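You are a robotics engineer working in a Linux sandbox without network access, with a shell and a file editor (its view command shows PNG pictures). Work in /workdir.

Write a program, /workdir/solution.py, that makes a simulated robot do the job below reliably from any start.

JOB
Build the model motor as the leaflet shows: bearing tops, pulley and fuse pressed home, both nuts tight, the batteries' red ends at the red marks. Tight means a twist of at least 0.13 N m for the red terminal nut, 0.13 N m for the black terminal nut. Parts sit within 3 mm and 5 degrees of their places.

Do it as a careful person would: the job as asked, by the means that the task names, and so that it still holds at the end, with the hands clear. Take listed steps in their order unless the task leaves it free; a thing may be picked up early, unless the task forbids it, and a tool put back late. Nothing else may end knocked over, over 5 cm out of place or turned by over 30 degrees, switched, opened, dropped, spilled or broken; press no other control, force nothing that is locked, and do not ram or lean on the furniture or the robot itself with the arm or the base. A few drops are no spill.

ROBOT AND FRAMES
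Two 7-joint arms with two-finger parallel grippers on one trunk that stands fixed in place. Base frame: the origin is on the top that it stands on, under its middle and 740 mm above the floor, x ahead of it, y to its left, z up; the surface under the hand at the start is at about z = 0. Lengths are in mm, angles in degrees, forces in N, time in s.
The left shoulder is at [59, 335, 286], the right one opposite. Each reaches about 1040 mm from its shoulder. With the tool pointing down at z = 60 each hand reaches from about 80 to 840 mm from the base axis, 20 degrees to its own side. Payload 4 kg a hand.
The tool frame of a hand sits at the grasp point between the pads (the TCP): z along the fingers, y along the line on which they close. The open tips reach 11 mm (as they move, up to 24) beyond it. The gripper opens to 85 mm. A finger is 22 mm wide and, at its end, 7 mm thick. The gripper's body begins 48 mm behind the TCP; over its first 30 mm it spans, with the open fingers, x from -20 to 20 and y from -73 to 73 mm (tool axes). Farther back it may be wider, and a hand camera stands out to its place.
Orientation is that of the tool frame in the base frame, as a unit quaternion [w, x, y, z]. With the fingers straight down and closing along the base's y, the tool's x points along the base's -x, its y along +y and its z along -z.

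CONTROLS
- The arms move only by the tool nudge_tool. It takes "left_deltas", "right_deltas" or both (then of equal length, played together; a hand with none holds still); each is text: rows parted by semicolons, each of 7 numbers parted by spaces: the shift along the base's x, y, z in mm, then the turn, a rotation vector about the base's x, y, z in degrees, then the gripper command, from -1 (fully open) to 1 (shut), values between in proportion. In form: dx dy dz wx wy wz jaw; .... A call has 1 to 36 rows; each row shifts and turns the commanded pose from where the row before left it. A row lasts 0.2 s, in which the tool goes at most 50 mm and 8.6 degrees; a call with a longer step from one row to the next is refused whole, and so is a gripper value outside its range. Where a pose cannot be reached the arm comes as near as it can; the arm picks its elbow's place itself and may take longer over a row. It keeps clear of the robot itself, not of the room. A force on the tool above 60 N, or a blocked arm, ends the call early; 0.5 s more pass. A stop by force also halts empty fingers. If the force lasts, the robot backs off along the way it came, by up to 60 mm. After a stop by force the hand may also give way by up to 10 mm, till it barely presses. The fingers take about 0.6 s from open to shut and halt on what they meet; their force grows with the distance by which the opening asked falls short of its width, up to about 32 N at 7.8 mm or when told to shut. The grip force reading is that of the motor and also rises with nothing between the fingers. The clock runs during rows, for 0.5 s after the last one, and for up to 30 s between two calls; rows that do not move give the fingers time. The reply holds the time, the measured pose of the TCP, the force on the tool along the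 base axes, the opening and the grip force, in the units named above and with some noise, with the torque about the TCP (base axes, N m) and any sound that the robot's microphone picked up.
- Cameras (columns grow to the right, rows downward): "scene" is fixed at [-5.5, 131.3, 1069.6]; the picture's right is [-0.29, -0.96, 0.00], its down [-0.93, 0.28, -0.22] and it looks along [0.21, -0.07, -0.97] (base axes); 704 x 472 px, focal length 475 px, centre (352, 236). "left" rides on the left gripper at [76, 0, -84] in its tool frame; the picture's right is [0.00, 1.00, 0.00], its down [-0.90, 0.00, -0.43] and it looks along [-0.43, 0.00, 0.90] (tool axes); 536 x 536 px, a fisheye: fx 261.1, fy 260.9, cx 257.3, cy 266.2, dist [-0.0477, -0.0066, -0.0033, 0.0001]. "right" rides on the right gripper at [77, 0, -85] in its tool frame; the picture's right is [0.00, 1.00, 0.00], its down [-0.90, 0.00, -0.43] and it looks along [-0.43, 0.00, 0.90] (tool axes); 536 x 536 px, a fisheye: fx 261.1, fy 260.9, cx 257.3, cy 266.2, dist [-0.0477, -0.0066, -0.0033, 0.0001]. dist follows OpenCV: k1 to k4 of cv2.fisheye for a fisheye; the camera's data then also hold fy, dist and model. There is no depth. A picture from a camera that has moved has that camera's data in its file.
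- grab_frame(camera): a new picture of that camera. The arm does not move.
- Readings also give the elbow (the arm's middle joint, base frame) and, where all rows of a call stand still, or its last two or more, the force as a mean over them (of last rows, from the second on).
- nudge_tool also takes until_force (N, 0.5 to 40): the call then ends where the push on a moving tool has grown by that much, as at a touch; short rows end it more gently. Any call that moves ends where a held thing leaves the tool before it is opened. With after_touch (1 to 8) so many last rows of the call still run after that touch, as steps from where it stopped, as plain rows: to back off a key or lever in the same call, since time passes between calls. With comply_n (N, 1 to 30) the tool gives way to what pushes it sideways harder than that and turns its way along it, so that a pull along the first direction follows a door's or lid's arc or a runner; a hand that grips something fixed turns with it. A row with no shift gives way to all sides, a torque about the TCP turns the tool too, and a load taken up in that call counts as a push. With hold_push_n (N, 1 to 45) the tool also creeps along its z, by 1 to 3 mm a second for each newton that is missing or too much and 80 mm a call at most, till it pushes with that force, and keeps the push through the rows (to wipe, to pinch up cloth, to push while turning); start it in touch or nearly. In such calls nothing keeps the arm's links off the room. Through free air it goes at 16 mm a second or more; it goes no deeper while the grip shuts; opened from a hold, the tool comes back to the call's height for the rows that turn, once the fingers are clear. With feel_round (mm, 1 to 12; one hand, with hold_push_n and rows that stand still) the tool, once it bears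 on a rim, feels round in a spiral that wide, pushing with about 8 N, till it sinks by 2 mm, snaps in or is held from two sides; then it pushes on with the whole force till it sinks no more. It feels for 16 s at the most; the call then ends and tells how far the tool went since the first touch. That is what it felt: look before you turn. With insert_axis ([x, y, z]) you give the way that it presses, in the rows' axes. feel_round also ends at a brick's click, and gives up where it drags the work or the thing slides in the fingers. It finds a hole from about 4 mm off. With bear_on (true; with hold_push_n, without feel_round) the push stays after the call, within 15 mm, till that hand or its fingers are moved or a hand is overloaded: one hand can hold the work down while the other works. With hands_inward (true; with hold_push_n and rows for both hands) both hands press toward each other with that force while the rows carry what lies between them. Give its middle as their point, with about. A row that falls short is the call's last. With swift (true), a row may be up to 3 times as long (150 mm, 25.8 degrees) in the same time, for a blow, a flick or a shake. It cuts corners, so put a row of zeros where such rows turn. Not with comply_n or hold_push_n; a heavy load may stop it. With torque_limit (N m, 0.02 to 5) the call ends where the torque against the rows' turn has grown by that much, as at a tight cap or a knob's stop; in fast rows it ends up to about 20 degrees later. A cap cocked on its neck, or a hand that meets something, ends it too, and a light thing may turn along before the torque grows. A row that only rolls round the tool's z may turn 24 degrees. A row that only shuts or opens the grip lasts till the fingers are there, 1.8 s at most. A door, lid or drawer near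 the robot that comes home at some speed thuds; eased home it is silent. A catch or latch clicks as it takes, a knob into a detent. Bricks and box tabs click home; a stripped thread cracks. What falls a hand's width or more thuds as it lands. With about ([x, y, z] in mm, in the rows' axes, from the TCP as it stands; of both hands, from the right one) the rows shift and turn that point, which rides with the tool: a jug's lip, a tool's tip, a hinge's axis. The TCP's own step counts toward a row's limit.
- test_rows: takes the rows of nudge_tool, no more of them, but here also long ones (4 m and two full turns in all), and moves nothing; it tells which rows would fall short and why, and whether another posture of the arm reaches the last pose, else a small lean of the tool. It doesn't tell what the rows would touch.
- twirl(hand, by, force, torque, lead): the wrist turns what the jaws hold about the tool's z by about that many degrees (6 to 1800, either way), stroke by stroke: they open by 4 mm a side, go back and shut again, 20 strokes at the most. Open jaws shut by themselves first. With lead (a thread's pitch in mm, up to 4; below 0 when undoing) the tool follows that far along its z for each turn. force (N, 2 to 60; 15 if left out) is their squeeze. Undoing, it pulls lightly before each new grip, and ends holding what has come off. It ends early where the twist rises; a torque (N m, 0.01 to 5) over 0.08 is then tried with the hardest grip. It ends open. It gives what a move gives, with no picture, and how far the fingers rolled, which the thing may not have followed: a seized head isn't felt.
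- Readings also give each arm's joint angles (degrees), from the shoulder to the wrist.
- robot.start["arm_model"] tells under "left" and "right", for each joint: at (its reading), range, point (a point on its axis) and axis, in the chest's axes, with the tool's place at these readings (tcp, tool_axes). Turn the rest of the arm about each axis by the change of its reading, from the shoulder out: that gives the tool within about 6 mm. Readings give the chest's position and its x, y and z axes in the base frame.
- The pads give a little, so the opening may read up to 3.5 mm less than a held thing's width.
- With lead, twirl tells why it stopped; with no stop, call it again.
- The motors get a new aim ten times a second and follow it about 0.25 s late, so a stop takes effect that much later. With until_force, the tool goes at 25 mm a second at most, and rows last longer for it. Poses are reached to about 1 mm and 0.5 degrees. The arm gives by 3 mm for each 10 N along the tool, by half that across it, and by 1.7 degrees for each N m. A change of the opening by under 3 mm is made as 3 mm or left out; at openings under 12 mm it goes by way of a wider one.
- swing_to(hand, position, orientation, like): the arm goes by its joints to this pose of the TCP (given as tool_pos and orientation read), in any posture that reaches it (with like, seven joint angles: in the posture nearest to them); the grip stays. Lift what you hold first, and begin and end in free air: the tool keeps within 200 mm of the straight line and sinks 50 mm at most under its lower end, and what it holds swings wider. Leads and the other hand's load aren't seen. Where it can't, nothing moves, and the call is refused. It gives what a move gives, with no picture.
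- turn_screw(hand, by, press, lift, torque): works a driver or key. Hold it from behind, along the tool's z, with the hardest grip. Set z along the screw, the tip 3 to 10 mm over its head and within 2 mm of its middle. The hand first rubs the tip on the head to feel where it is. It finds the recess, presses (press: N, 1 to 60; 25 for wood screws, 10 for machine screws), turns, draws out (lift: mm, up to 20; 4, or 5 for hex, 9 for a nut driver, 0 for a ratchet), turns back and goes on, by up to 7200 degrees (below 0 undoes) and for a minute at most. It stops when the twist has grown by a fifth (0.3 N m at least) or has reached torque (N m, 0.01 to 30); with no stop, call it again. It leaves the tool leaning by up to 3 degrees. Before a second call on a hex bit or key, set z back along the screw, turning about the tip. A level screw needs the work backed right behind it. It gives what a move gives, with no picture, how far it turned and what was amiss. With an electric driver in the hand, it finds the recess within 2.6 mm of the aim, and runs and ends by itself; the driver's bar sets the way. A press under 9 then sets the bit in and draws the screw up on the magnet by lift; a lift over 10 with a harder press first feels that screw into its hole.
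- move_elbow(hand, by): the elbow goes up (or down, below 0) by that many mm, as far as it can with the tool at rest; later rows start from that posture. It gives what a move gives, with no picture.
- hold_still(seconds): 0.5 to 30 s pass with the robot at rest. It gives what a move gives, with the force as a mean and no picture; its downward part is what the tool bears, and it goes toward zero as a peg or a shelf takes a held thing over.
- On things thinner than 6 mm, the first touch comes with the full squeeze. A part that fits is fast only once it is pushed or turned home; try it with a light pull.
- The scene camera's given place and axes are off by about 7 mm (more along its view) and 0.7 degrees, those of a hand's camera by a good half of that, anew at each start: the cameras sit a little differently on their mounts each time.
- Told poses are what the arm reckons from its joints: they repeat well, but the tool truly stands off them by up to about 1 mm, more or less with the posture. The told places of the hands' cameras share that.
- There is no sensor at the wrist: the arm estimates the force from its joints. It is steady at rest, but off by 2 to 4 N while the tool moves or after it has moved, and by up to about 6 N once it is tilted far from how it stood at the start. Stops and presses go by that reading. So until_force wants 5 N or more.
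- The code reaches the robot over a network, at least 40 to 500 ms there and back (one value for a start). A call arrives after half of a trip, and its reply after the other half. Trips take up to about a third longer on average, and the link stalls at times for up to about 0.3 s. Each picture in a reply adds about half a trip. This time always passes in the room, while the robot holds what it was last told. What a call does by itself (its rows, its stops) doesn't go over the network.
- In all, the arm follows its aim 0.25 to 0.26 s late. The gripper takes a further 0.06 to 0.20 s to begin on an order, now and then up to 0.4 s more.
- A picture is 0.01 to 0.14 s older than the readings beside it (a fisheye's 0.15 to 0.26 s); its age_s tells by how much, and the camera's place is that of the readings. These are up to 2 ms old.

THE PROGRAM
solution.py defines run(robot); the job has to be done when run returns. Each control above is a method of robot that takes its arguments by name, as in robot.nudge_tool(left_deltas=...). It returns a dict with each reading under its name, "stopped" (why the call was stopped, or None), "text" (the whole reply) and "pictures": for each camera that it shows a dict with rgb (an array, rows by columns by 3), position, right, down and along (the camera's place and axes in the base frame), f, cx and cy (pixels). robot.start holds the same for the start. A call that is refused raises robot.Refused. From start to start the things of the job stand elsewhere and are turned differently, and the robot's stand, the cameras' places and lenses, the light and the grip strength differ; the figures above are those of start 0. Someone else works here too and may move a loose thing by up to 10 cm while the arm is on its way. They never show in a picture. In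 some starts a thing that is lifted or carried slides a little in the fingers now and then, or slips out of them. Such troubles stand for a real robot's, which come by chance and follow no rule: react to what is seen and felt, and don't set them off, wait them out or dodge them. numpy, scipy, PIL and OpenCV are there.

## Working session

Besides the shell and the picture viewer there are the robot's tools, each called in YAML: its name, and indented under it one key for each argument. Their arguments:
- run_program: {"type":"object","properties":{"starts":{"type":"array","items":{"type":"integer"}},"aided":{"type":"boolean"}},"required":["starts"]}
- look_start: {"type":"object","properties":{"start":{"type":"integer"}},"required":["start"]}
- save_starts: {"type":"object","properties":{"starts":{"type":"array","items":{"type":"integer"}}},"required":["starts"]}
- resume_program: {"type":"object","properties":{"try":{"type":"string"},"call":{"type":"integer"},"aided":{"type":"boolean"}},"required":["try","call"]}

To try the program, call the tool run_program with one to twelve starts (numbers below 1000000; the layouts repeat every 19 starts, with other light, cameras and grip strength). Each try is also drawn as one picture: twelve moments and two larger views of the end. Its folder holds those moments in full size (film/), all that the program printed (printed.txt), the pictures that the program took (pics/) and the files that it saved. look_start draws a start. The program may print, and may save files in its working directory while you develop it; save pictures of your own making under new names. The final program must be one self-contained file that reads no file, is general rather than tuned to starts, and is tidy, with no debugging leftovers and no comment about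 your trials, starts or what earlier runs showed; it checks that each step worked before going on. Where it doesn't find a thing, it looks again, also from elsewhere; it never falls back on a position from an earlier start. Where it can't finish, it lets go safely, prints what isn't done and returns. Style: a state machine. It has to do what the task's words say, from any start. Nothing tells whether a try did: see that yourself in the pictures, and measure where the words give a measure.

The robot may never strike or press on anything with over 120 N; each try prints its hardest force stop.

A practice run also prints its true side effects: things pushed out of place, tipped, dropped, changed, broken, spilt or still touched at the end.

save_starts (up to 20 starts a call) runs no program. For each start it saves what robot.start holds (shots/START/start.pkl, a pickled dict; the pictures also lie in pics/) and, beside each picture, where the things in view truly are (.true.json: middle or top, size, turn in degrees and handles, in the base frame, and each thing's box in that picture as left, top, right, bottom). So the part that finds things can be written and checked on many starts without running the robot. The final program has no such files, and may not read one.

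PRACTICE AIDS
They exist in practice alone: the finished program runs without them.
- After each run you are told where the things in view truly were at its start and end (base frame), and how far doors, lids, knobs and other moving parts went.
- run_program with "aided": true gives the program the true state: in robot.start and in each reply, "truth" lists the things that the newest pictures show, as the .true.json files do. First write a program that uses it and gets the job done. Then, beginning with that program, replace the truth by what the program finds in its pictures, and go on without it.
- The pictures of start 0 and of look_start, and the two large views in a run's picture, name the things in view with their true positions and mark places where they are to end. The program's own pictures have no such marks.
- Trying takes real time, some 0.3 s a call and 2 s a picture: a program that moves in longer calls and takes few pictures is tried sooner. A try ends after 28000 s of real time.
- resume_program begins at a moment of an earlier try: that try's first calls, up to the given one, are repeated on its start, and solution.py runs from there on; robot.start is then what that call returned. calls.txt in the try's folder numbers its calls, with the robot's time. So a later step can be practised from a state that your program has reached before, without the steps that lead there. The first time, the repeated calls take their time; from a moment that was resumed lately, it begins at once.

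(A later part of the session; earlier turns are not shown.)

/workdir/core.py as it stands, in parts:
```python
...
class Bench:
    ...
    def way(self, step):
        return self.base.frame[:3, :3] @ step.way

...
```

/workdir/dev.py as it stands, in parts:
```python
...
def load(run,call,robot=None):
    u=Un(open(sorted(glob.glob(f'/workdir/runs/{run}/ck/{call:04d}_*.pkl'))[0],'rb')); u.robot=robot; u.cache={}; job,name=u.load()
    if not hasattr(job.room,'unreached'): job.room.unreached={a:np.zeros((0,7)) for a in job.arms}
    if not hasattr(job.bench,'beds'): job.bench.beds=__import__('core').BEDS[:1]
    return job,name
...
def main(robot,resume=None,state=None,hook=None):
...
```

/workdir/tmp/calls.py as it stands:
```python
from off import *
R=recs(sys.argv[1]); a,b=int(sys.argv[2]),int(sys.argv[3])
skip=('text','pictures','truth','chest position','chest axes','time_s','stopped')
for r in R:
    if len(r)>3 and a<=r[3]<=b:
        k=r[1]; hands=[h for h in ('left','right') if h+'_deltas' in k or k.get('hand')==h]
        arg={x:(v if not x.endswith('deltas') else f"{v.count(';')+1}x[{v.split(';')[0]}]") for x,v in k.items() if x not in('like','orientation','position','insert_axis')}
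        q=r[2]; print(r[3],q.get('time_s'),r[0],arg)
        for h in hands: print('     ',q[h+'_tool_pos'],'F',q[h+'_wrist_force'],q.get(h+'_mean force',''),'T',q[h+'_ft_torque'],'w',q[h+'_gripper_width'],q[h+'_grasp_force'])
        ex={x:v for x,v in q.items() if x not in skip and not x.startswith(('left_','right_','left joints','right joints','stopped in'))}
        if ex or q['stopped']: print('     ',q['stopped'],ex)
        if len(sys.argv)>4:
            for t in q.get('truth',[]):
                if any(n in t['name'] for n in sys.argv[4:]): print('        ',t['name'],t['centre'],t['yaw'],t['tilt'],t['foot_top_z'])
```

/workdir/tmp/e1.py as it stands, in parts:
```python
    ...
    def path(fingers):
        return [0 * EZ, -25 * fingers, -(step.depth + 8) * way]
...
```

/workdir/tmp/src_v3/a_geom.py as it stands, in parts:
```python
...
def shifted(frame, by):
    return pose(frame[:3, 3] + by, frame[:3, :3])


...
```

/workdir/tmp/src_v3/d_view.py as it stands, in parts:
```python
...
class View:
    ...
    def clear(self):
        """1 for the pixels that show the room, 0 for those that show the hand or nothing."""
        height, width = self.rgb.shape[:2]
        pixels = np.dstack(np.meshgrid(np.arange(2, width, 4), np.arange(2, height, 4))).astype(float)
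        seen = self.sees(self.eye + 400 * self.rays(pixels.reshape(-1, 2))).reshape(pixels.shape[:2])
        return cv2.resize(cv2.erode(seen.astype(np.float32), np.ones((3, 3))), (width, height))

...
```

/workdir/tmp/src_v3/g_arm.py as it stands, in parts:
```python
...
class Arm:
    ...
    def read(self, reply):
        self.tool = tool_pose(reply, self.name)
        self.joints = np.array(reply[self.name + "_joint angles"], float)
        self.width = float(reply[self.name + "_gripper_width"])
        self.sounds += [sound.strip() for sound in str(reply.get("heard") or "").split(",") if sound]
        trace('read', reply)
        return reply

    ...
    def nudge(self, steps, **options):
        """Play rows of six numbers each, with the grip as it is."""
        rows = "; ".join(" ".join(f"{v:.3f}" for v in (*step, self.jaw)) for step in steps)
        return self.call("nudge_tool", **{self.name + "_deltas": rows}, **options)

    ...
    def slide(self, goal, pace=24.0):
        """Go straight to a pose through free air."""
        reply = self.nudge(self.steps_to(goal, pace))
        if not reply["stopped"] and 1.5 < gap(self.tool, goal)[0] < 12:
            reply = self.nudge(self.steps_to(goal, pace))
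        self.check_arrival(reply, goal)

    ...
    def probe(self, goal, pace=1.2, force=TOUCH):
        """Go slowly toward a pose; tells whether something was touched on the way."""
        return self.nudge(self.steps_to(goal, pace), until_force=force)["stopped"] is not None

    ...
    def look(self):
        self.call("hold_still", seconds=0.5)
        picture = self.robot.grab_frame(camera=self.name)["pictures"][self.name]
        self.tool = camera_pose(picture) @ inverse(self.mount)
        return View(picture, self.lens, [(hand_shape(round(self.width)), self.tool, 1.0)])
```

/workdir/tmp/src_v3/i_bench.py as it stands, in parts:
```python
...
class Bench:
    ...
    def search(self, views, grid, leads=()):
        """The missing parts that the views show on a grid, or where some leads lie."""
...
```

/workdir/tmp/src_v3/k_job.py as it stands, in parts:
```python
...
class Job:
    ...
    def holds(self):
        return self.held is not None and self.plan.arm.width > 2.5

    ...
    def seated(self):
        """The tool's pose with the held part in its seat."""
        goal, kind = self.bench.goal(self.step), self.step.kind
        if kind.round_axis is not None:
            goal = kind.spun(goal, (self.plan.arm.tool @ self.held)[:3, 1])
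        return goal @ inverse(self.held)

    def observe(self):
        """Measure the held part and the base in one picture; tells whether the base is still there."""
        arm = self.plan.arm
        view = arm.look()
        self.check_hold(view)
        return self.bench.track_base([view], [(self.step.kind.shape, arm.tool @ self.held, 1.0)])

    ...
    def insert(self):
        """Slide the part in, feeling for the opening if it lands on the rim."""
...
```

View /workdir/tmp/a.png

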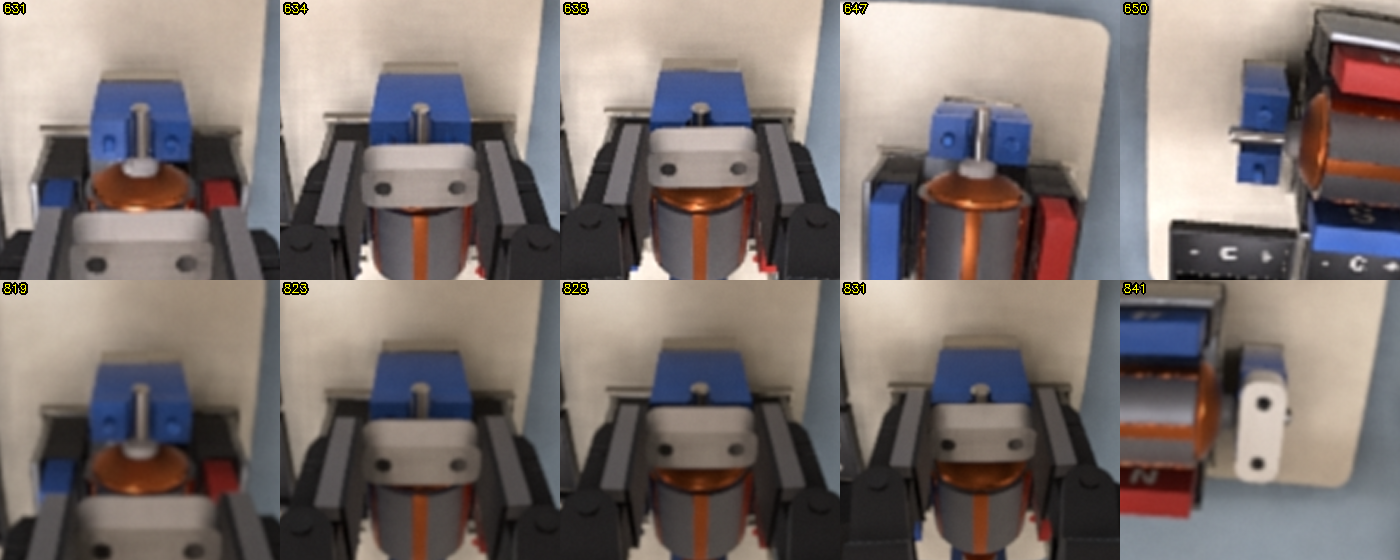

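```bash
cd /workdir && cat > tmp/tops.py <<'EOF'
import glob,re,sys
for f in sorted(glob.glob('/workdir/runs/03[2-9]_*/log.txt')+glob.glob('/workdir/runs/04*/log.txt')):
    L=open(f).read().split('\n'); cur=None; plan=''; inh=''
    for l in L:
        if ' plan ' in l: plan=re.sub(r'\s+',' ',l.split(' plan ')[1])[:34]
        if 'T inhand' in l and cur is None: inh=re.sub(r'\s+',' ',l.split('T inhand')[1].split('tilt')[0])
        if '== insert' in l and 'bearing top' in l: cur=[f.split('/')[-2][:3]+f.split('start')[1].split('/')[0],l.split('insert ')[1][0],plan,inh]
        elif cur is not None:
            if '==' in l or 'TROUBLE' in l:
                print(' '.join(cur)); cur=None
            elif 'short' in l: cur.append('S'+re.sub(r'\s+',' ',l.split('short')[1].replace('of 6.0','')))
            elif 'HEARD' in l: cur.append(l.split('HEARD')[1].upper())
            elif 'hold' in l and abs(float(l.split()[-1]))>1.8: cur.append('slid'+l.split()[-1])
EOF
python tmp/tops.py | cut -c1-170
```

```text
036104 r left 1.4 32.6 47 [0, 0] [ 0. 0. 27  [-0.1 0.4 -0.1]  S 4.4 [0.23 0.03]  SNAP S -0.4 [0.19 0.69]
036104 f left 1.49 13.0 27 [7, 7] [ 0. 3.2   [-0.2 0.2 -0.2]  S 4.5 [ 0.3 -0.94]  SNAP S -0.1 [-0.71 -1.15]
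036105 r right 1.78 32.6 47 [7, 7] [-2.6 0.  [ 0.1 0.4 -0.9]  S 4.5 [0.43 0.06]  SNAP slid5.1 S 0.4 [ 0.1 -0.91]
036105 f left 1.25 13.0 27 [0, 0] [ 0. -0.   [0.4 0. 0.4]  S 1.0 [ 0.55 -0.08]  SNAP
036109 r right 1.66 32.6 47 [0, 0] [-0. 0.   [-0.4 -0.2 0.7]  S 5.2 [-0.04 0.49]  SNAP slid5.7 S -0.3 [0.33 0.8 ]
036109 f left 1.34 13.0 27 [7, 7] [ 0. -3.   [-0.4 -0.4 0.1]  S 0.3 [-0.42 -0.59]  SNAP
036110 r right 1.4 32.6 47 [0, 0] [ 0. 0. 2  [ 0.5 -0.3 -0.9]  S 0.5 [0.46 0.76]  SNAP
036110 f left 1.41 32.6 47 [0, 0] [-0. 0. 2  [ 0.7 -0.7 -1. ]  S 3.9 [ 0.31 -0.55]  SNAP slid6.4 S -0.6 [ 0.35 -0.3 ]
036115 r right 1.44 32.6 47 [0, 0] [-2. 0.   [ 0.1 -0. -0.9]  S 5.1 [-0.01 -0.08]  SNAP slid3.9 S -0.6 [-1.88 0.47]
036115 f left 1.92 13.0 27 [7, 8] [ 0. 5.8   [ 1.5 0.5 -0.6]  S -0.4 [-0.45 -0.18]  SNAP
036116 r left 2.48 32.6 47 [15, 15] [ 4.8 0  [ 0.2 0.4 -0.5]  S 4.8 [-0.3 0.07]  SNAP slid5.7 S -1.2 [1.1 0.01]
036116 f left 1.78 13.0 27 [8, 7] [ 0. -3.5  [ 1.2 -0.1 -0.7]  S 1.0 [-0.33 -0.79]  SNAP
036117 r left 2.56 32.6 47 [15, 15] [-4. 0.  [-0.5 -0.3 -1.6]  S 4.2 [-0.28 -0.46]  SNAP S -1.0 [-1.5 0.48]
036117 f right 1.98 13.0 27 [8, 7] [ 0. 5.8  [ 0.9 -0.8 0.1]  S 3.9 [ 0.72 -0.33]  SNAP S -2.7 [-0.26 0.51]
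038122 r left 1.4 32.6 47 [0, 0] [-0. 0. 27  [ 1. -0. -0.5]  S 4.5 [ 0.23 -0.12]  SNAP slid4.8 S -1.3 [1.73 0.28]
038122 f right 2.78 32.6 47 [6, 0] [-7. 0.   [ 0. -0.9 -0.3]  S 4.3 [-0.11 -0.27]  SNAP slid10.3 S -0.5 [-1.31 0.02]
038123 r left 3.31 32.6 47 [0, 0] [-0. 0. 3  [ 1. -0.3 -0.5]  S 0.4 [ 0.61 -0.44]  SNAP
038123 f left 1.41 32.6 47 [0, 0] [-0. 0. 2  [-0. 0.3 -1.6]  S -2.3 [-0.2 -0.34]
038124 r right 1.67 32.6 47 [8, 7] [-2.7 0.  [-0.1 -0.7 -0.7]  S 0.2 [0.39 1.49]  SNAP
038124 f left 1.35 13.0 27 [7, 7] [ 0. -3.   [-0.1 -0.5 -0.1]  S 3.9 [ 0.43 -0.27]  SNAP S -1.0 [0.17 0.91]
038125 r right 1.55 32.6 41 [0, 0] [-0. 0.   [ 0.1 0. -1.1]  S 4.5 [0.21 0.09]  SNAP S -0.2 [ 0.27 -0.96]
038125 f left 1.24 13.0 27 [7, 7] [ 0. 3.1   [ 0.3 0.6 -0.7]  S 3.9 [0.32 0.15] S 0.0 [0.94 1.9 ]  SNAP
038126 r right 1.42 32.6 47 [0, 0] [-0. 0.   [0.3 0.7 0.2]  S 0.7 [0.45 0.24]  SNAP
038126 f right 1.66 13.0 27 [15, 15] [ 0. 6  [ 1.5 0.2 -1.1]  S 0.6 [0.18 0.46]  SNAP
038127 r right 1.41 32.6 47 [0, 0] [-0. 0.   [ 0.6 -0.6 -1. ]  S 2.0 [ 0.17 -0.11] S 1.9 [-0.2 -0.38]  SNAP
038127 f right 1.37 13.0 27 [8, 8] [ 0. 3.   [-0.2 -0.1 -1. ]  S 4.4 [-0.04 0.45]  SNAP S -0.5 [ 1.29 -0.03]
038128 r right 1.41 32.6 47 [0, 0] [ 0. 0.   [ 0.6 0. -0.3]  S 5.4 [0.04 0.52]  SNAP S -1.0 [-1.67 0.23]
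038128 f left 1.22 13.0 27 [0, 0] [ 0. 0. 2  [ 0.2 0.2 -0.6]  S 4.6 [0.45 0.25] S 1.0 [ 0.49 -0.63]  SNAP
038129 r right 1.4 32.6 47 [0, 0] [-0. 0. 2  [ 0.8 -0.2 -0.7]  S 4.4 [-0.57 -0.24]  SNAP S -1.2 [ 0.59 -0.64]
038129 f left 1.4 32.6 47 [0, 0] [-0. 0. 27  [-0.2 -0.2 -0.1]  S 1.3 [ 0.41 -0.93]  SNAP
046130 r right 1.67 32.6 41 [0, 0] [-5. 0.   [ 0.3 0.3 -1.5]  S 4.7 [ 0.45 -0.04]  SNAP slid7.3 S -0.6 [-1.21 -0.1 ]
046130 f right 1.9 13.0 27 [15, 15] [ 0. -3  [ 1.6 0.7 -1.6]  S 3.2 [1.02 0.4 ]  SNAP S -1.6 [-1.1 0.76]
046131 r right 3.28 32.6 47 [0, 0] [ 0. 0.   [-1.8 0.9 -0.4]  S 5.0 [0.32 0.21]  SNAP slid10.5 S 0.4 [ 0.73 -0.14]
046131 f left 1.4 32.6 47 [0, 0] [ 0. 0. 27  [-1. -0.8 0.3]  S 4.4 [0.02 0.16]  SNAP S -1.2 [-1.32 0.52]
046132 r left 1.43 32.6 47 [0, 0] [ 0. 0. 2  [0.6 0.6 0.4]  S 1.5 [ 0.61 -0.75]  SNAP
046132 f right 1.35 13.0 27 [7, 8] [ 0. 3.   [ 0.9 -0.6 0.6]  S 4.7 [-0.07 0.21]  SNAP S -0.6 [-1.23 -0.55]
046133 r right 1.38 32.6 47 [0, 0] [ 0. 0.   [ 0.7 0.4 -0.3]  S 1.2 [-0.12 -0.55]  SNAP
046133 f left 1.41 13.0 27 [7, 7] [ 0. 3. 2  [ 0.8 -0. -0.3]  S 3.8 [ 0.93 -0.08]  SNAP S -1.1 [0.71 0.91]
046135 r left 2.34 32.6 47 [15, 15] [ 8.1 0  [ 0.5 -0.2 -0.1]  S 3.0 [-0.19 0.36] S -0.2 [1.88 0.07]  SNAP
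046135 f right 1.45 13.0 27 [0, 0] [ 0. 0.   [ 1.1 0.2 -0.4]  S 4.9 [1.59 0.17]  SNAP S -0.8 [-0.49 -0.7 ]
046135 r right 1.41 32.6 47 [0, 0] [-0. 0.   [-0.4 -0.1 0.2]  S -3.4 [-0.59 0.05]
046136 r left 2.49 32.6 47 [15, 15] [ 0.3 0  [ 1.2 -0.3 -0.5]  S 4.4 [-0.26 0.27] S 0.5 [ 1.61 -0.25]  SNAP
046136 f right 1.25 13.0 27 [0, 0] [ 0. -0.  [ 1.4 -0.6 -0.1]  S 0.3 [ 0.25 -0.1 ]  SNAP
046148 r left 1.41 32.6 47 [0, 0] [-0. 0. 2  [ 0.8 -1.1 -0.4]  S 5.1 [0.44 0.7 ] S -0.7 [0.61 3.94]
046148 r right 1.41 32.6 47 [0, 0] [-0. 0.   [ 0. -0.4 -0.8]  S 5.3 [-0.36 0.84]  SNAP slid7.5 S 0.1 [-0.38 -1.19]
046148 f left 5.12 32.6 47 [53, 38] [17.6 0  [ 2.1 -0.3 -1. ]  S 5.4 [0.55 0.11] slid5.1 S -7.0 [0.76 1.08]
046148 r right 6.05 32.6 47 [52, 38] [-17.3  [0.1 0.4 0.3]  S 5.3 [-0.19 0.75] slid8.8 S -36.9 [-2.8 7.2]
046148 r right 1.41 32.6 47 [0, 0] [ 0. 0.   [ 0.7 -0. -0. ]  S -3.0 [0.8 0.53]
```

```bash
cd /workdir && for r in 130 131 132 133; do echo "--- $r"; ./sl 046_start$r 'fuse' 'search|T inhand|refind|colour|==' | awk '/battery/{exit} {print}' | head -48 | cut -c1-110; done
```

```text
--- 130
704 check black nut [(0.67, 0.2), (0.68, 0.5), (0.67, 0.7), (0.64, 1.2), (0.7, 2.6), (0.68, 1.1), (0.67, 1.4)]
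708 plan left 4.83 18.8 27 [60, 30] [ 0. 19.5 21.8] STAGE
719 touched [-1.5 0.6 0. ] 7.53 4.89
721 closed 19.2 18.8 [-0.8 0.5 -0.6]
723 grasp 0.73 [-0.12 0.3 0. ]
729 hold 0.75 0.26 0.24 0.23 0.06 0.05 0.30 0.0
731 set 1.47
740 plan left 1.44 6.0 20 [5, 0] [ 4. 0. 28.2] 
750 closed 5.6 6.0 [-1.3 -0.3 0.4]
752 grasp 0.15 [0.54 0.04 0. ]
754 TROUBLE the fingers did not close on the part
760 plan right 5.14 18.8 33 [52, 37] [ 0. -21.3 21.1] 
767 plan right 5.22 18.8 33 [53, 37] [ 0. -21.3 21.1] 
776 touched [-1.1 -0.4 1. ] 6.84 -0.16
778 closed 18.9 18.8 [-0.3 -0.5 0.2]
780 grasp 0.91 [-0.49 0.4 0. ]
785 hold 0.80 0.17 0.28 0.27 0.18 0.20 0.36 -0.1
788 hold 0.75 0.19 0.31 0.32 0.14 0.35 0.39 -0.1
789 lined [ 0.12 -0.24 0.02]
791 HEARD snap
791 pushed (0, 0) [ 0.08 -0.3 -2.08] ['snap']
805 check fuse [(0.7, 0.8), (0.75, 0.9), (0.63, 2.5), (0.6, 3.1), (0.59, 3.7), (0.44, 7.2), (0.66, 3.2)] [-0.4
810 plan right 1.84 26.0 40 [0, 0] [ 0. 0. 19.3] 
820 closed 25.6 26.0 [ 1. 0.6 -0.5]
822 grasp 0.69 [-0.97 0.42 -0. ]
827 hold 0.71 0.43 0.24 0.20 0.16 0.15 0.17 0.0
830 hold 0.67 0.67 0.22 0.19 0.17 0.20 0.18 0.0
831 lined [-0.34 -0.09 0.46]
832 short 2.3 of 8.4 [0.64 0.39]
--- 131
791 check black nut [(0.6, 0.2), (0.63, 1.1), (0.63, 1.3), (0.63, 2.2), (0.58, 2.2), (0.66, 1.8), (0.59, 1.2)]
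805 plan right 5.26 18.8 33 [38, 52] [ 0. 23.6 18.1] STAGE
817 touched [1.2 0.7 1.3] 5.34 4.63
819 closed 19.1 18.8 [ 0.1 -0.4 1.1]
821 grasp 0.44 [-0.23 -0.02 0. ]
827 hold 0.83 0.84 0.84 0.21 0.22 0.20 0.16 0.1
829 set 3.40
838 plan left 1.1 6.0 20 [0, 0] [ 4. 0. 28.2] 
848 closed 5.5 6.0 [ 1. 0.4 -0.4]
850 grasp 0.43 [-1.2 0.01 -0.01]
855 hold 0.30 0.02 0.05 0.12 0.20 0.42 0.42 11.7
859 hold 0.03 0.33 0.38 0.32 0.38 0.47 0.50 12.6
860 lined [-0.92 0.41 0.08]
862 pushed (0, 0) [ 0.75 0.52 -18.11] []
865 hold 0.11 0.05 0.02 0.32 0.17 0.06 0.41 13.1
867 pushed (1.7, 0) [ 1.54 0.36 -17.81] []
870 hold 0.14 0.07 0.43 0.12 0.09 0.16 0.40 6.0
873 pushed (-1.7, 0) [ -1.47 0.57 -17.94] []
876 hold 0.34 0.34 0.41 0.44 0.43 0.36 0.41 7.2
878 pushed (0, 1.5) [ -0.12 -1.25 -18.44] []
881 hold 0.46 0.43 0.45 0.48 0.46 0.49 0.53 0.0
883 pushed (0, -1.5) [ 1.85 2.21 -18.33] []
886 hold 0.53 0.45 0.52 0.46 0.49 0.57 0.62 0.0
888 pushed (3.4, 0) [ 2.71 0.34 -19.33] []
891 hold 0.47 0.42 0.49 0.46 0.53 0.59 0.59 0.0
894 pushed (-3.4, 0) [ -3.03 -0.03 -18.25] []
897 hold 0.23 0.16 0.09 0.09 0.09 0.26 0.30 0.0
898 TROUBLE the part would not go in
902 hold 0.08 0.05 0.03 0.02 0.03 0.02 0.03 0.0
904 set -3.95
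912 plan left 1.1 6.0 20 [0, 0] [ 4. 0. 28.2] 
922 closed 5.5 6.0 [-0.4 0. -0.4]
924 grasp 0.53 [-0.32 -0.3 -0. ]
926 TROUBLE the left arm was stopped in row 4 (left hand): the held thing left the tool; the commanded pose is
956 plan right 2.34 18.8 33 [0, 0] [ 1.7 -22.4 2.8] STAGE
967 touched [ 0.3 -0.1 2. ] 6.68 -0.08
969 closed 19.6 18.79 [ 0.4 -0.1 1. ]
971 grasp 0.68 [-0.05 -0.34 0. ]
977 hold 0.65 0.46 0.46 0.43 0.33 0.30 0.27 0.0
979 set -0.08
987 plan left 4.95 18.8 33 [52, 37] [ 0. -21.3 21.1] 
999 touched [-1.3 0.2 1.8] 7.67 -0.77
1001 closed 18.9 18.8 [-0.3 0.2 0.9]
1003 grasp 0.84 [-0.78 -0.28 0. ]
1010 hold 0.71 0.17 0.27 0.26 0.24 0.24 0.35 0.0
1013 hold 0.76 0.37 0.26 0.09 0.14 0.33 0.05 -0.0
1014 lined [0.12 0.39 0.72]
1016 HEARD snap
--- 132
798 check black nut [(0.67, 0.2), (0.67, 0.4), (0.67, 0.6), (0.73, 2.7), (0.67, 2.0), (0.66, 1.2), (0.68, 0.6)
812 plan left 2.41 18.8 33 [0, 0] [ -0. -22.4 2.8] STAGE
822 touched [ 0.5 -0.6 2.1] 6.71 4.81
824 closed 19.6 18.79 [ 0.4 -0.4 1.2]
826 grasp 0.83 [-1.16 -0.3 -0.01]
831 hold 0.75 0.47 0.44 0.41 0.36 0.31 0.28 -0.0
833 set 0.18
841 plan right 5.03 18.8 33 [60, 30] [ 0. -19.5 21.8] 
852 touched [-1.2 0.1 0.7] 8.09 -0.06
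854 closed 18.8 18.8 [-0.4 -0.1 0.1]
856 grasp 0.89 [-1.56 -0.3 -0.01]
862 hold 0.32 0.74 0.33 0.27 0.27 0.23 0.23 1.7
865 hold 0.25 0.74 0.35 0.27 0.31 0.32 0.30 1.8
866 lined [-0.76 1.06 0.16]
868 HEARD snap
868 pushed (0, 0) [ 0.51 -1.81 -2.24] ['snap']
882 check fuse [(0.68, 1.5), (0.61, 1.7), (0.7, 3.0), (0.48, 7.9), (0.59, 3.2)] [ 0.1 -1.5 -0. ]
887 plan right 1.86 26.0 40 [0, 0] [ 0. 0. 19.9] 
897 closed 25.6 26.0 [ 0.2 -0.4 0.7]
899 grasp 0.67 [-0.7 -0.48 -0. ]
904 hold 0.72 0.44 0.26 0.09 0.09 0.09 0.10 -0.0
907 hold 0.64 0.51 0.18 0.19 0.15 0.14 0.13 0.0
908 lined [-0.18 -0.37 -0.03]
909 short 2.7 of 8.4 [-0.49 0.41]
--- 133
850 check black nut [(0.55, 0.1), (0.57, 1.0), (0.57, 0.8), (0.58, 2.3), (0.57, 2.8), (0.64, 1.9), (0.56, 1.8)
864 plan left 6.39 18.8 27 [30, 60] [ 0. 24.2 16.3] STAGE
874 touched [ 1.1 -0.4 1. ] 4.62 4.97
876 closed 19.2 18.8 [ 0.5 -0.3 0.3]
878 grasp 0.5 [-0.91 -0.05 -0.01]
884 hold 0.56 0.60 0.56 0.16 0.14 0.15 0.12 0.2
887 set 1.35
896 plan left 1.09 6.0 20 [0, 0] [ 4. 0. 28.2] 
902 plan left 1.09 6.0 20 [0, 0] [ 4. 0. 28.2] 
907 plan left 1.09 6.0 20 [0, 0] [ 4. 0. 28.2] 
916 closed 5.6 6.0 [ 0.3 -1. -0.6]
918 grasp 0.49 [-0.18 0.25 0. ]
923 hold 0.55 0.46 0.24 0.17 0.08 0.07 0.06 -0.1
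926 hold 0.62 0.45 0.35 0.32 0.35 0.31 0.33 -0.0
927 lined [ 0.17 -0.09 -0.44]
929 HEARD snap
929 pushed (0, 0) [ 1.12 -0.16 -1.04] ['snap']
943 check fuse [(0.8, 0.4), (0.74, 0.9), (0.76, 0.5), (0.8, 2.4), (0.76, 2.5), (0.5, 9.7)] [ 0.3 0. -0. ]
950 plan right 1.85 26.0 40 [1, 0] [-0. 0. 19.3] 
956 plan right 1.87 26.0 40 [3, 0] [-0. 0. 19.9] 
965 closed 25.6 26.0 [-0.1 -0.5 0.8]
967 grasp 0.65 [-1.06 0.49 -0.02]
972 hold 0.77 0.77 0.19 0.15 0.14 0.17 0.17 -0.0
975 hold 0.64 0.64 0.12 0.16 0.22 0.30 0.31 -0.0
976 lined [ 0.37 0.12 -0.33]
977 short 2.2 of 8.4 [-0.31 0.01]
```

```bash
cd /workdir && cat >> exp.py <<'EOF'
def holder(offsets,force=30,rows=10):
    def state(job,r):
        def go():
            arm,step=job.plan.arm,job.step; way=job.bench.way(step); B=job.bench.base.frame[:3,:3]
            job.observe(); job.sounds.clear()
            for off in offsets:
                line=shifted(job.seated(),B[:,:2]@off)
                arm.slide(shifted(line,-way*(step.depth+6)),2)
                arm.probe(line,1.5); a=(arm.tool[:3,3]-job.seated()[:3,3])@B
                rep=arm.nudge([np.zeros(6)]*rows,hold_push_n=force,insert_axis=way.tolist())
                b=(arm.tool[:3,3]-job.seated()[:3,3])@B
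                r.log('push',off,'touch',np.round(a,1),'end',np.round(b,1),'F',np.round(np.array(rep[arm.name+'_wrist_force'])@B,1),job.sounds,arm.width,'\n',rep['text'][:600])
                arm.look(); r.log(np.round((arm.tool[:3,3]-job.seated()[:3,3])@B,1),job.sounds)
                if 'snap' in job.sounds or not job.holds(): break
                arm.slide(shifted(line,-way*(step.depth+6)),2); arm.look()
            raise StopIteration
        return go
    return state
EOF
cat > solution.py <<'EOF'
import sys; sys.path.insert(0,'/workdir'); import dev, exp
def run(robot): dev.main(robot,resume=('038_start127',945),state=exp.holder([(2.5,0),(0,3.2),(2,2),(0,1.3),(0,0)]))
EOF
```

```text
(no output)
```

resume_program:
  try: "038_start127"
  call: 945
  aided: true

```text
start 127: the program ran to its end; ended at 2195 s after 17 calls; force stops 0; side effects: mt fuse is still touched; picture: runs/047_start127/film.png
truly, at the start (base frame, mm): motor base middle [283.0, -87.0, 34.0], turned -88.0 degrees; steel yoke middle [433.0, 128.0, 28.0], turned -90.0 degrees; red magnet middle [324.0, 259.0, 20.0], turned 100.0 degrees; blue magnet middle [342.0, 208.0, 20.0], turned -14.0 degrees; bearing post middle [416.0, 181.0, 31.0], turned -166.0 degrees; bearing post middle [393.0, -344.0, 31.0], turned -65.0 degrees; wound armature middle [443.0, -332.0, 29.0], turned -137.0 degrees; brush holder middle [284.0, -260.0, 29.0], turned -90.0 degrees; brush holder middle [284.0, -315.0, 29.0], turned -90.0 degrees; fat green battery middle [53.0, 240.0, 13.0], turned 157.0 degrees; fat green battery middle [275.0, 138.0, 18.0], turned -90.0 degrees; bearing top middle [312.0, 159.0, 11.0], turned 3.0 degrees; bearing top middle [347.0, -312.0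, 11.0], turned -90.0 degrees; orange pulley middle [348.0, -388.0, 12.0], turned -99.0 degrees; red terminal nut middle [323.0, -522.0, 9.0], turned -89.0 degrees; black terminal nut middle [204.0, -450.0, 7.0], turned 158.0 degrees
truly, at the end (base frame, mm): motor base middle [284.0, -87.0, 34.0], turned -88.0 degrees; steel yoke middle [309.0, -62.0, 37.0], turned 92.0 degrees; red magnet middle [337.0, -61.0, 58.0], turned -88.0 degrees; blue magnet middle [281.0, -63.0, 58.0], turned 93.0 degrees; bearing post middle [312.0, -148.0, 41.0], turned 92.0 degrees; bearing post middle [307.0, -24.0, 41.0], turned 92.0 degrees; wound armature middle [310.0, -92.0, 58.0], turned -50.0 degrees; brush holder middle [337.0, -117.0, 38.0], turned -88.0 degrees; brush holder middle [284.0, -119.0, 38.0], turned 92.0 degrees; fat green battery middle [53.0, 240.0, 13.0], turned 157.0 degrees; fat green battery middle [275.0, 138.0, 18.0], turned -90.0 degrees; bearing top middle [307.0, -24.0, 68.0], turned 93.0 degrees; bearing top middle [312.0, -148.0, 68.0], turned -87.0 degrees; orange pulley middle [312.0, -165.0, 58.0], turned -178.0 degrees; red terminal nut middle [347.0, -116.0, 69.0], turned -134.0 degrees; black terminal nut middle [275.0, -119.0, 69.0], turned 48.0 degrees
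```

```bash
cd /workdir && cut -c1-700 runs/047_start127/log.txt
```

```text
[945 0s] == go fuse
[947 2s] hold 0.50 0.50 0.27 0.42 0.50 0.54 0.39 -0.0
[947 2s] base 0.75 [-0.01 -0.39 -0.13] 0.8
[950 7s] push (2.5, 0) touch [3.6 0.5 9.6] end [4.4 0.5 9. ] F [-5.3 -4.8 30.2] [] 18.9 
 time_s: 2181.9
left_tool_pos: [212.7, -151.5, 50.7]
left_orientation: [-0.006, 0.919, 0.026, 0.394]
left_wrist_force: [-5.0, 5.1, 30.2]
left_mean force: [-4.45, 4.31, 26.39]
left_ft_torque: [-0.02, -0.59, 0.38]
left_gripper_width: 18.9
left_grasp_force: 43.8
left_joint angles: [98.9, 53.5, 1.2, 96.3, 56.3, 57.4, -144.6]
left_elbow: [13.0, -4.9, 536.0]
right_tool_pos: [325.5, -470.1, 329.9]
right_orientation: [-0.001, 1.0, 0.001, -0.001]
right_wrist_force: [1.5, -1.2, -2.8]
right_mean force: [1.59, -1.23, -2.78]
right_ft_torque: [0.48, 0.31, 0.03]
right_gripper_width: 85.2
right_grasp_force: 0.
[952 8s] [3.9 0.5 9. ] []
[960 19s] HEARD snap
[960 19s] push (0, 3.2) touch [-0.7  0.1  9.2] end [ 0.5 -0.4  1.6] F [-3.3 -6.  30.6] ['snap'] 18.9 
 time_s: 2193.6
left_tool_pos: [211.6, -147.7, 43.3]
left_orientation: [-0.008, 0.922, 0.023, 0.386]
left_wrist_force: [-6.1, 3.1, 30.6]
left_mean force: [-4.87, 1.99, 24.03]
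left_ft_torque: [0.14, -0.48, 0.35]
left_gripper_width: 18.9
left_grasp_force: 43.5
left_joint angles: [98.6, 53.7, 1.2, 97.0, 56.0, 56.0, -144.5]
left_elbow: [14.9, -6.0, 535.1]
right_tool_pos: [325.5, -470.1, 329.9]
right_orientation: [-0.001, 1.0, 0.001, -0.001]
right_wrist_force: [1.6, -1.1, -2.6]
right_mean force: [1.53, -1.08, -2.65]
right_ft_torque: [0.45, 0.31, 0.03]
right_gripper_width: 85.2
right_grasp_force: 0.1
[962 21s] [-0.1 -0.5  1.6] ['snap']
[962 21s] stopped by hook
```

```bash
cd /workdir && ./py tmp/calls.py 047_start127 948 962
```

```text
948 2177.3 nudge_tool {'left_deltas': '2x[-0.034 -1.487 -0.481 -0.029 0.045 0.101 1.000]'}
      [212.7, -150.9, 54.2] F [0.2, 0.3, 0.7]  T [-0.13, -0.02, 0.03] w 18.9 43.7
949 2179.2 nudge_tool {'left_deltas': '9x[-0.068 0.137 -1.391 0.011 0.035 -0.032 1.000]', 'until_force': 6.0}
      [212.6, -150.7, 51.3] F [-0.3, -1.0, 2.6]  T [0.03, 0.14, 0.21] w 18.9 43.9
      stopped in row 6 (left hand): the force on the tool changed by as much as was asked; the commanded pose now lies on the row's line, as far along as the tool got {}
950 2181.9 nudge_tool {'left_deltas': '10x[0.000 0.000 0.000 0.000 0.000 0.000 1.000]', 'hold_push_n': 30}
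      [212.7, -151.5, 50.7] F [-5.0, 5.1, 30.2] [-4.45, 4.31, 26.39] T [-0.02, -0.59, 0.38] w 18.9 43.8
951 2183.0 hold_still {'seconds': 0.5}
952 None grab_frame {'camera': 'left'}
      None {'taken': ''}
953 2184.3 nudge_tool {'left_deltas': '2x[-0.271 0.672 1.789 0.224 0.714 -0.307 1.000]'}
      [213.6, -151.7, 51.4] F [-1.2, 1.2, 23.4]  T [-0.17, -0.66, 0.17] w 18.9 43.7
954 2185.5 nudge_tool {'left_deltas': '2x[-0.748 1.016 1.441 0.198 0.033 0.101 1.000]'}
      [213.8, -151.6, 51.6] F [3.7, -5.4, 14.2]  T [-0.35, -0.61, -0.01] w 18.9 43.9
955 2186.7 hold_still {'seconds': 0.5}
956 None grab_frame {'camera': 'left'}
      None {'taken': ''}
957 2188.2 nudge_tool {'left_deltas': '3x[0.695 1.236 0.928 0.039 -0.145 0.112 1.000]'}
      [212.1, -147.3, 48.6] F [-1.5, -6.1, 7.0]  T [0.03, -0.42, 0.22] w 18.9 44.0
958 2189.6 nudge_tool {'left_deltas': '4x[0.776 0.064 1.420 -0.010 -0.140 0.097 1.000]'}
      [212.1, -146.9, 49.6] F [-4.2, -6.5, -1.1]  T [-0.06, -0.15, 0.1] w 18.9 44.1
959 2191.0 nudge_tool {'left_deltas': '6x[0.515 -0.024 -1.320 0.005 -0.154 0.090 1.000]', 'until_force': 6.0}
      [212.1, -146.5, 50.9] F [-1.5, -1.9, 2.0]  T [0.24, -0.26, 0.19] w 18.9 43.4
      stopped in row 3 (left hand): the force on the tool changed by as much as was asked; the commanded pose now lies on the row's line, as far along as the tool got {}
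960 2193.6 nudge_tool {'left_deltas': '10x[0.000 0.000 0.000 0.000 0.000 0.000 1.000]', 'hold_push_n': 30}
      [211.6, -147.7, 43.3] F [-6.1, 3.1, 30.6] [-4.87, 1.99, 24.03] T [0.14, -0.48, 0.35] w 18.9 43.5
      None {'heard': 'snap'}
961 2194.8 hold_still {'seconds': 0.5}
962 None grab_frame {'camera': 'left'}
      None {'taken': ''}
```

```bash
cd /workdir && cat > tmp/fz.py <<'EOF'
import glob,re,pickle,sys
sys.path.insert(0,'/workdir')
def recs(d):
    f=open(d+'/rec.pkl','rb'); out=[]
    while True:
        try: out.append(pickle.load(f))
        except (EOFError,pickle.UnpicklingError): return out
for f in sorted(glob.glob('/workdir/runs/03[0-8]_*/log.txt')+glob.glob('/workdir/runs/046*/log.txt')):
    L=open(f).read().split('\n'); n=None; out=[]
    for l in L:
        m=re.match(r'\[(\d+)',l)
        if not m: continue
        if '== insert fuse' in l: n=int(m[1]); a=n
        elif n and ('==' in l or 'TROUBLE' in l): out.append((a,int(m[1]))); n=None
    if not out: continue
    R={x[3]:x for x in recs(f[:-8]) if len(x)>3}
    s=f.split('/')[-2]
    for a,b in out:
        t=''
        for i in range(a+1,b+1):
            name,k,r=R[i][:3]
            if name!='nudge_tool': continue
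            h='left' if 'left_deltas' in k else 'right'
            if 'G' not in t: t+='G%.0f'%r[h+'_grasp_force']
            if k.get('until_force',0)>20 or 'hold_push_n' in k:
                prev=[R[j][2] for j in range(i-4,i) if h+'_tool_pos' in R[j][2]][-1]
                row=re.search(r'row (\d+)',r['stopped'] or '')
                t+=' %s(%s dz%.1f%s)'%('P' if 'until_force' in k else 'F',row[1] if row else '-',r[h+'_tool_pos'][2]-prev[h+'_tool_pos'][2],' '+r['heard'] if r.get('heard') else '')
        print(s,t[:150])
EOF
python tmp/fz.py
```

```text
030_start77 G39 P(19 dz-6.0 snap)
030_start78 G28 P(20 dz-9.7 snap)
030_start82 G44 P(20 dz-7.0 snap)
030_start83 G38 P(18 dz-6.0 snap)
030_start91 G30 P(17 dz-6.8 snap)
030_start94 G40 P(- dz-10.4 snap)
031_start85 G34 P(18 dz-8.1 snap)
036_start104 G39 P(17 dz-7.7 snap)
036_start105 G36 P(19 dz-8.6 snap)
036_start109 G27 P(19 dz-5.9)
036_start109 G27 P(- dz-15.7 snap)
036_start110 G31 P(17 dz-7.4 snap)
036_start115 G27 P(20 dz-7.6 snap)
036_start116 G30 P(20 dz-8.9 snap)
036_start117 G34 P(17 dz-7.6 snap)
038_start122 G31 P(18 dz-9.1 snap)
038_start123 G26 P(18 dz-9.2 snap)
038_start124 G42 P(17 dz-7.0 snap)
038_start125 G43 P(13 dz0.2)
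038_start125 G43 P(19 dz-6.1 snap)
038_start126 G39 P(18 dz-5.9 snap)
038_start127 G44 P(16 dz-3.8)
038_start127 G44 P(15 dz-0.3)
038_start127 G43 P(14 dz-0.3)
038_start127 G44 P(18 dz-4.4 snap)
038_start128 G42 P(19 dz-6.0 snap)
046_start130 G29 P(24 dz-14.8 snap) P(12 dz-0.2)
046_start131 G27 P(- dz-31.4) P(- dz-31.2) P(- dz-29.9) P(- dz-31.6) P(- dz-31.0) P(- dz-32.9) P(- dz-29.8)
046_start131 G28 P(25 dz-15.2 snap) P(14 dz-0.1)
046_start132 G32 P(26 dz-14.8 snap) P(14 dz-0.2)
046_start133 G34 P(25 dz-13.9 snap) P(14 dz0.0)
046_start136 G37 P(17 dz-7.9 snap) P(10 dz0.5 pop)
```

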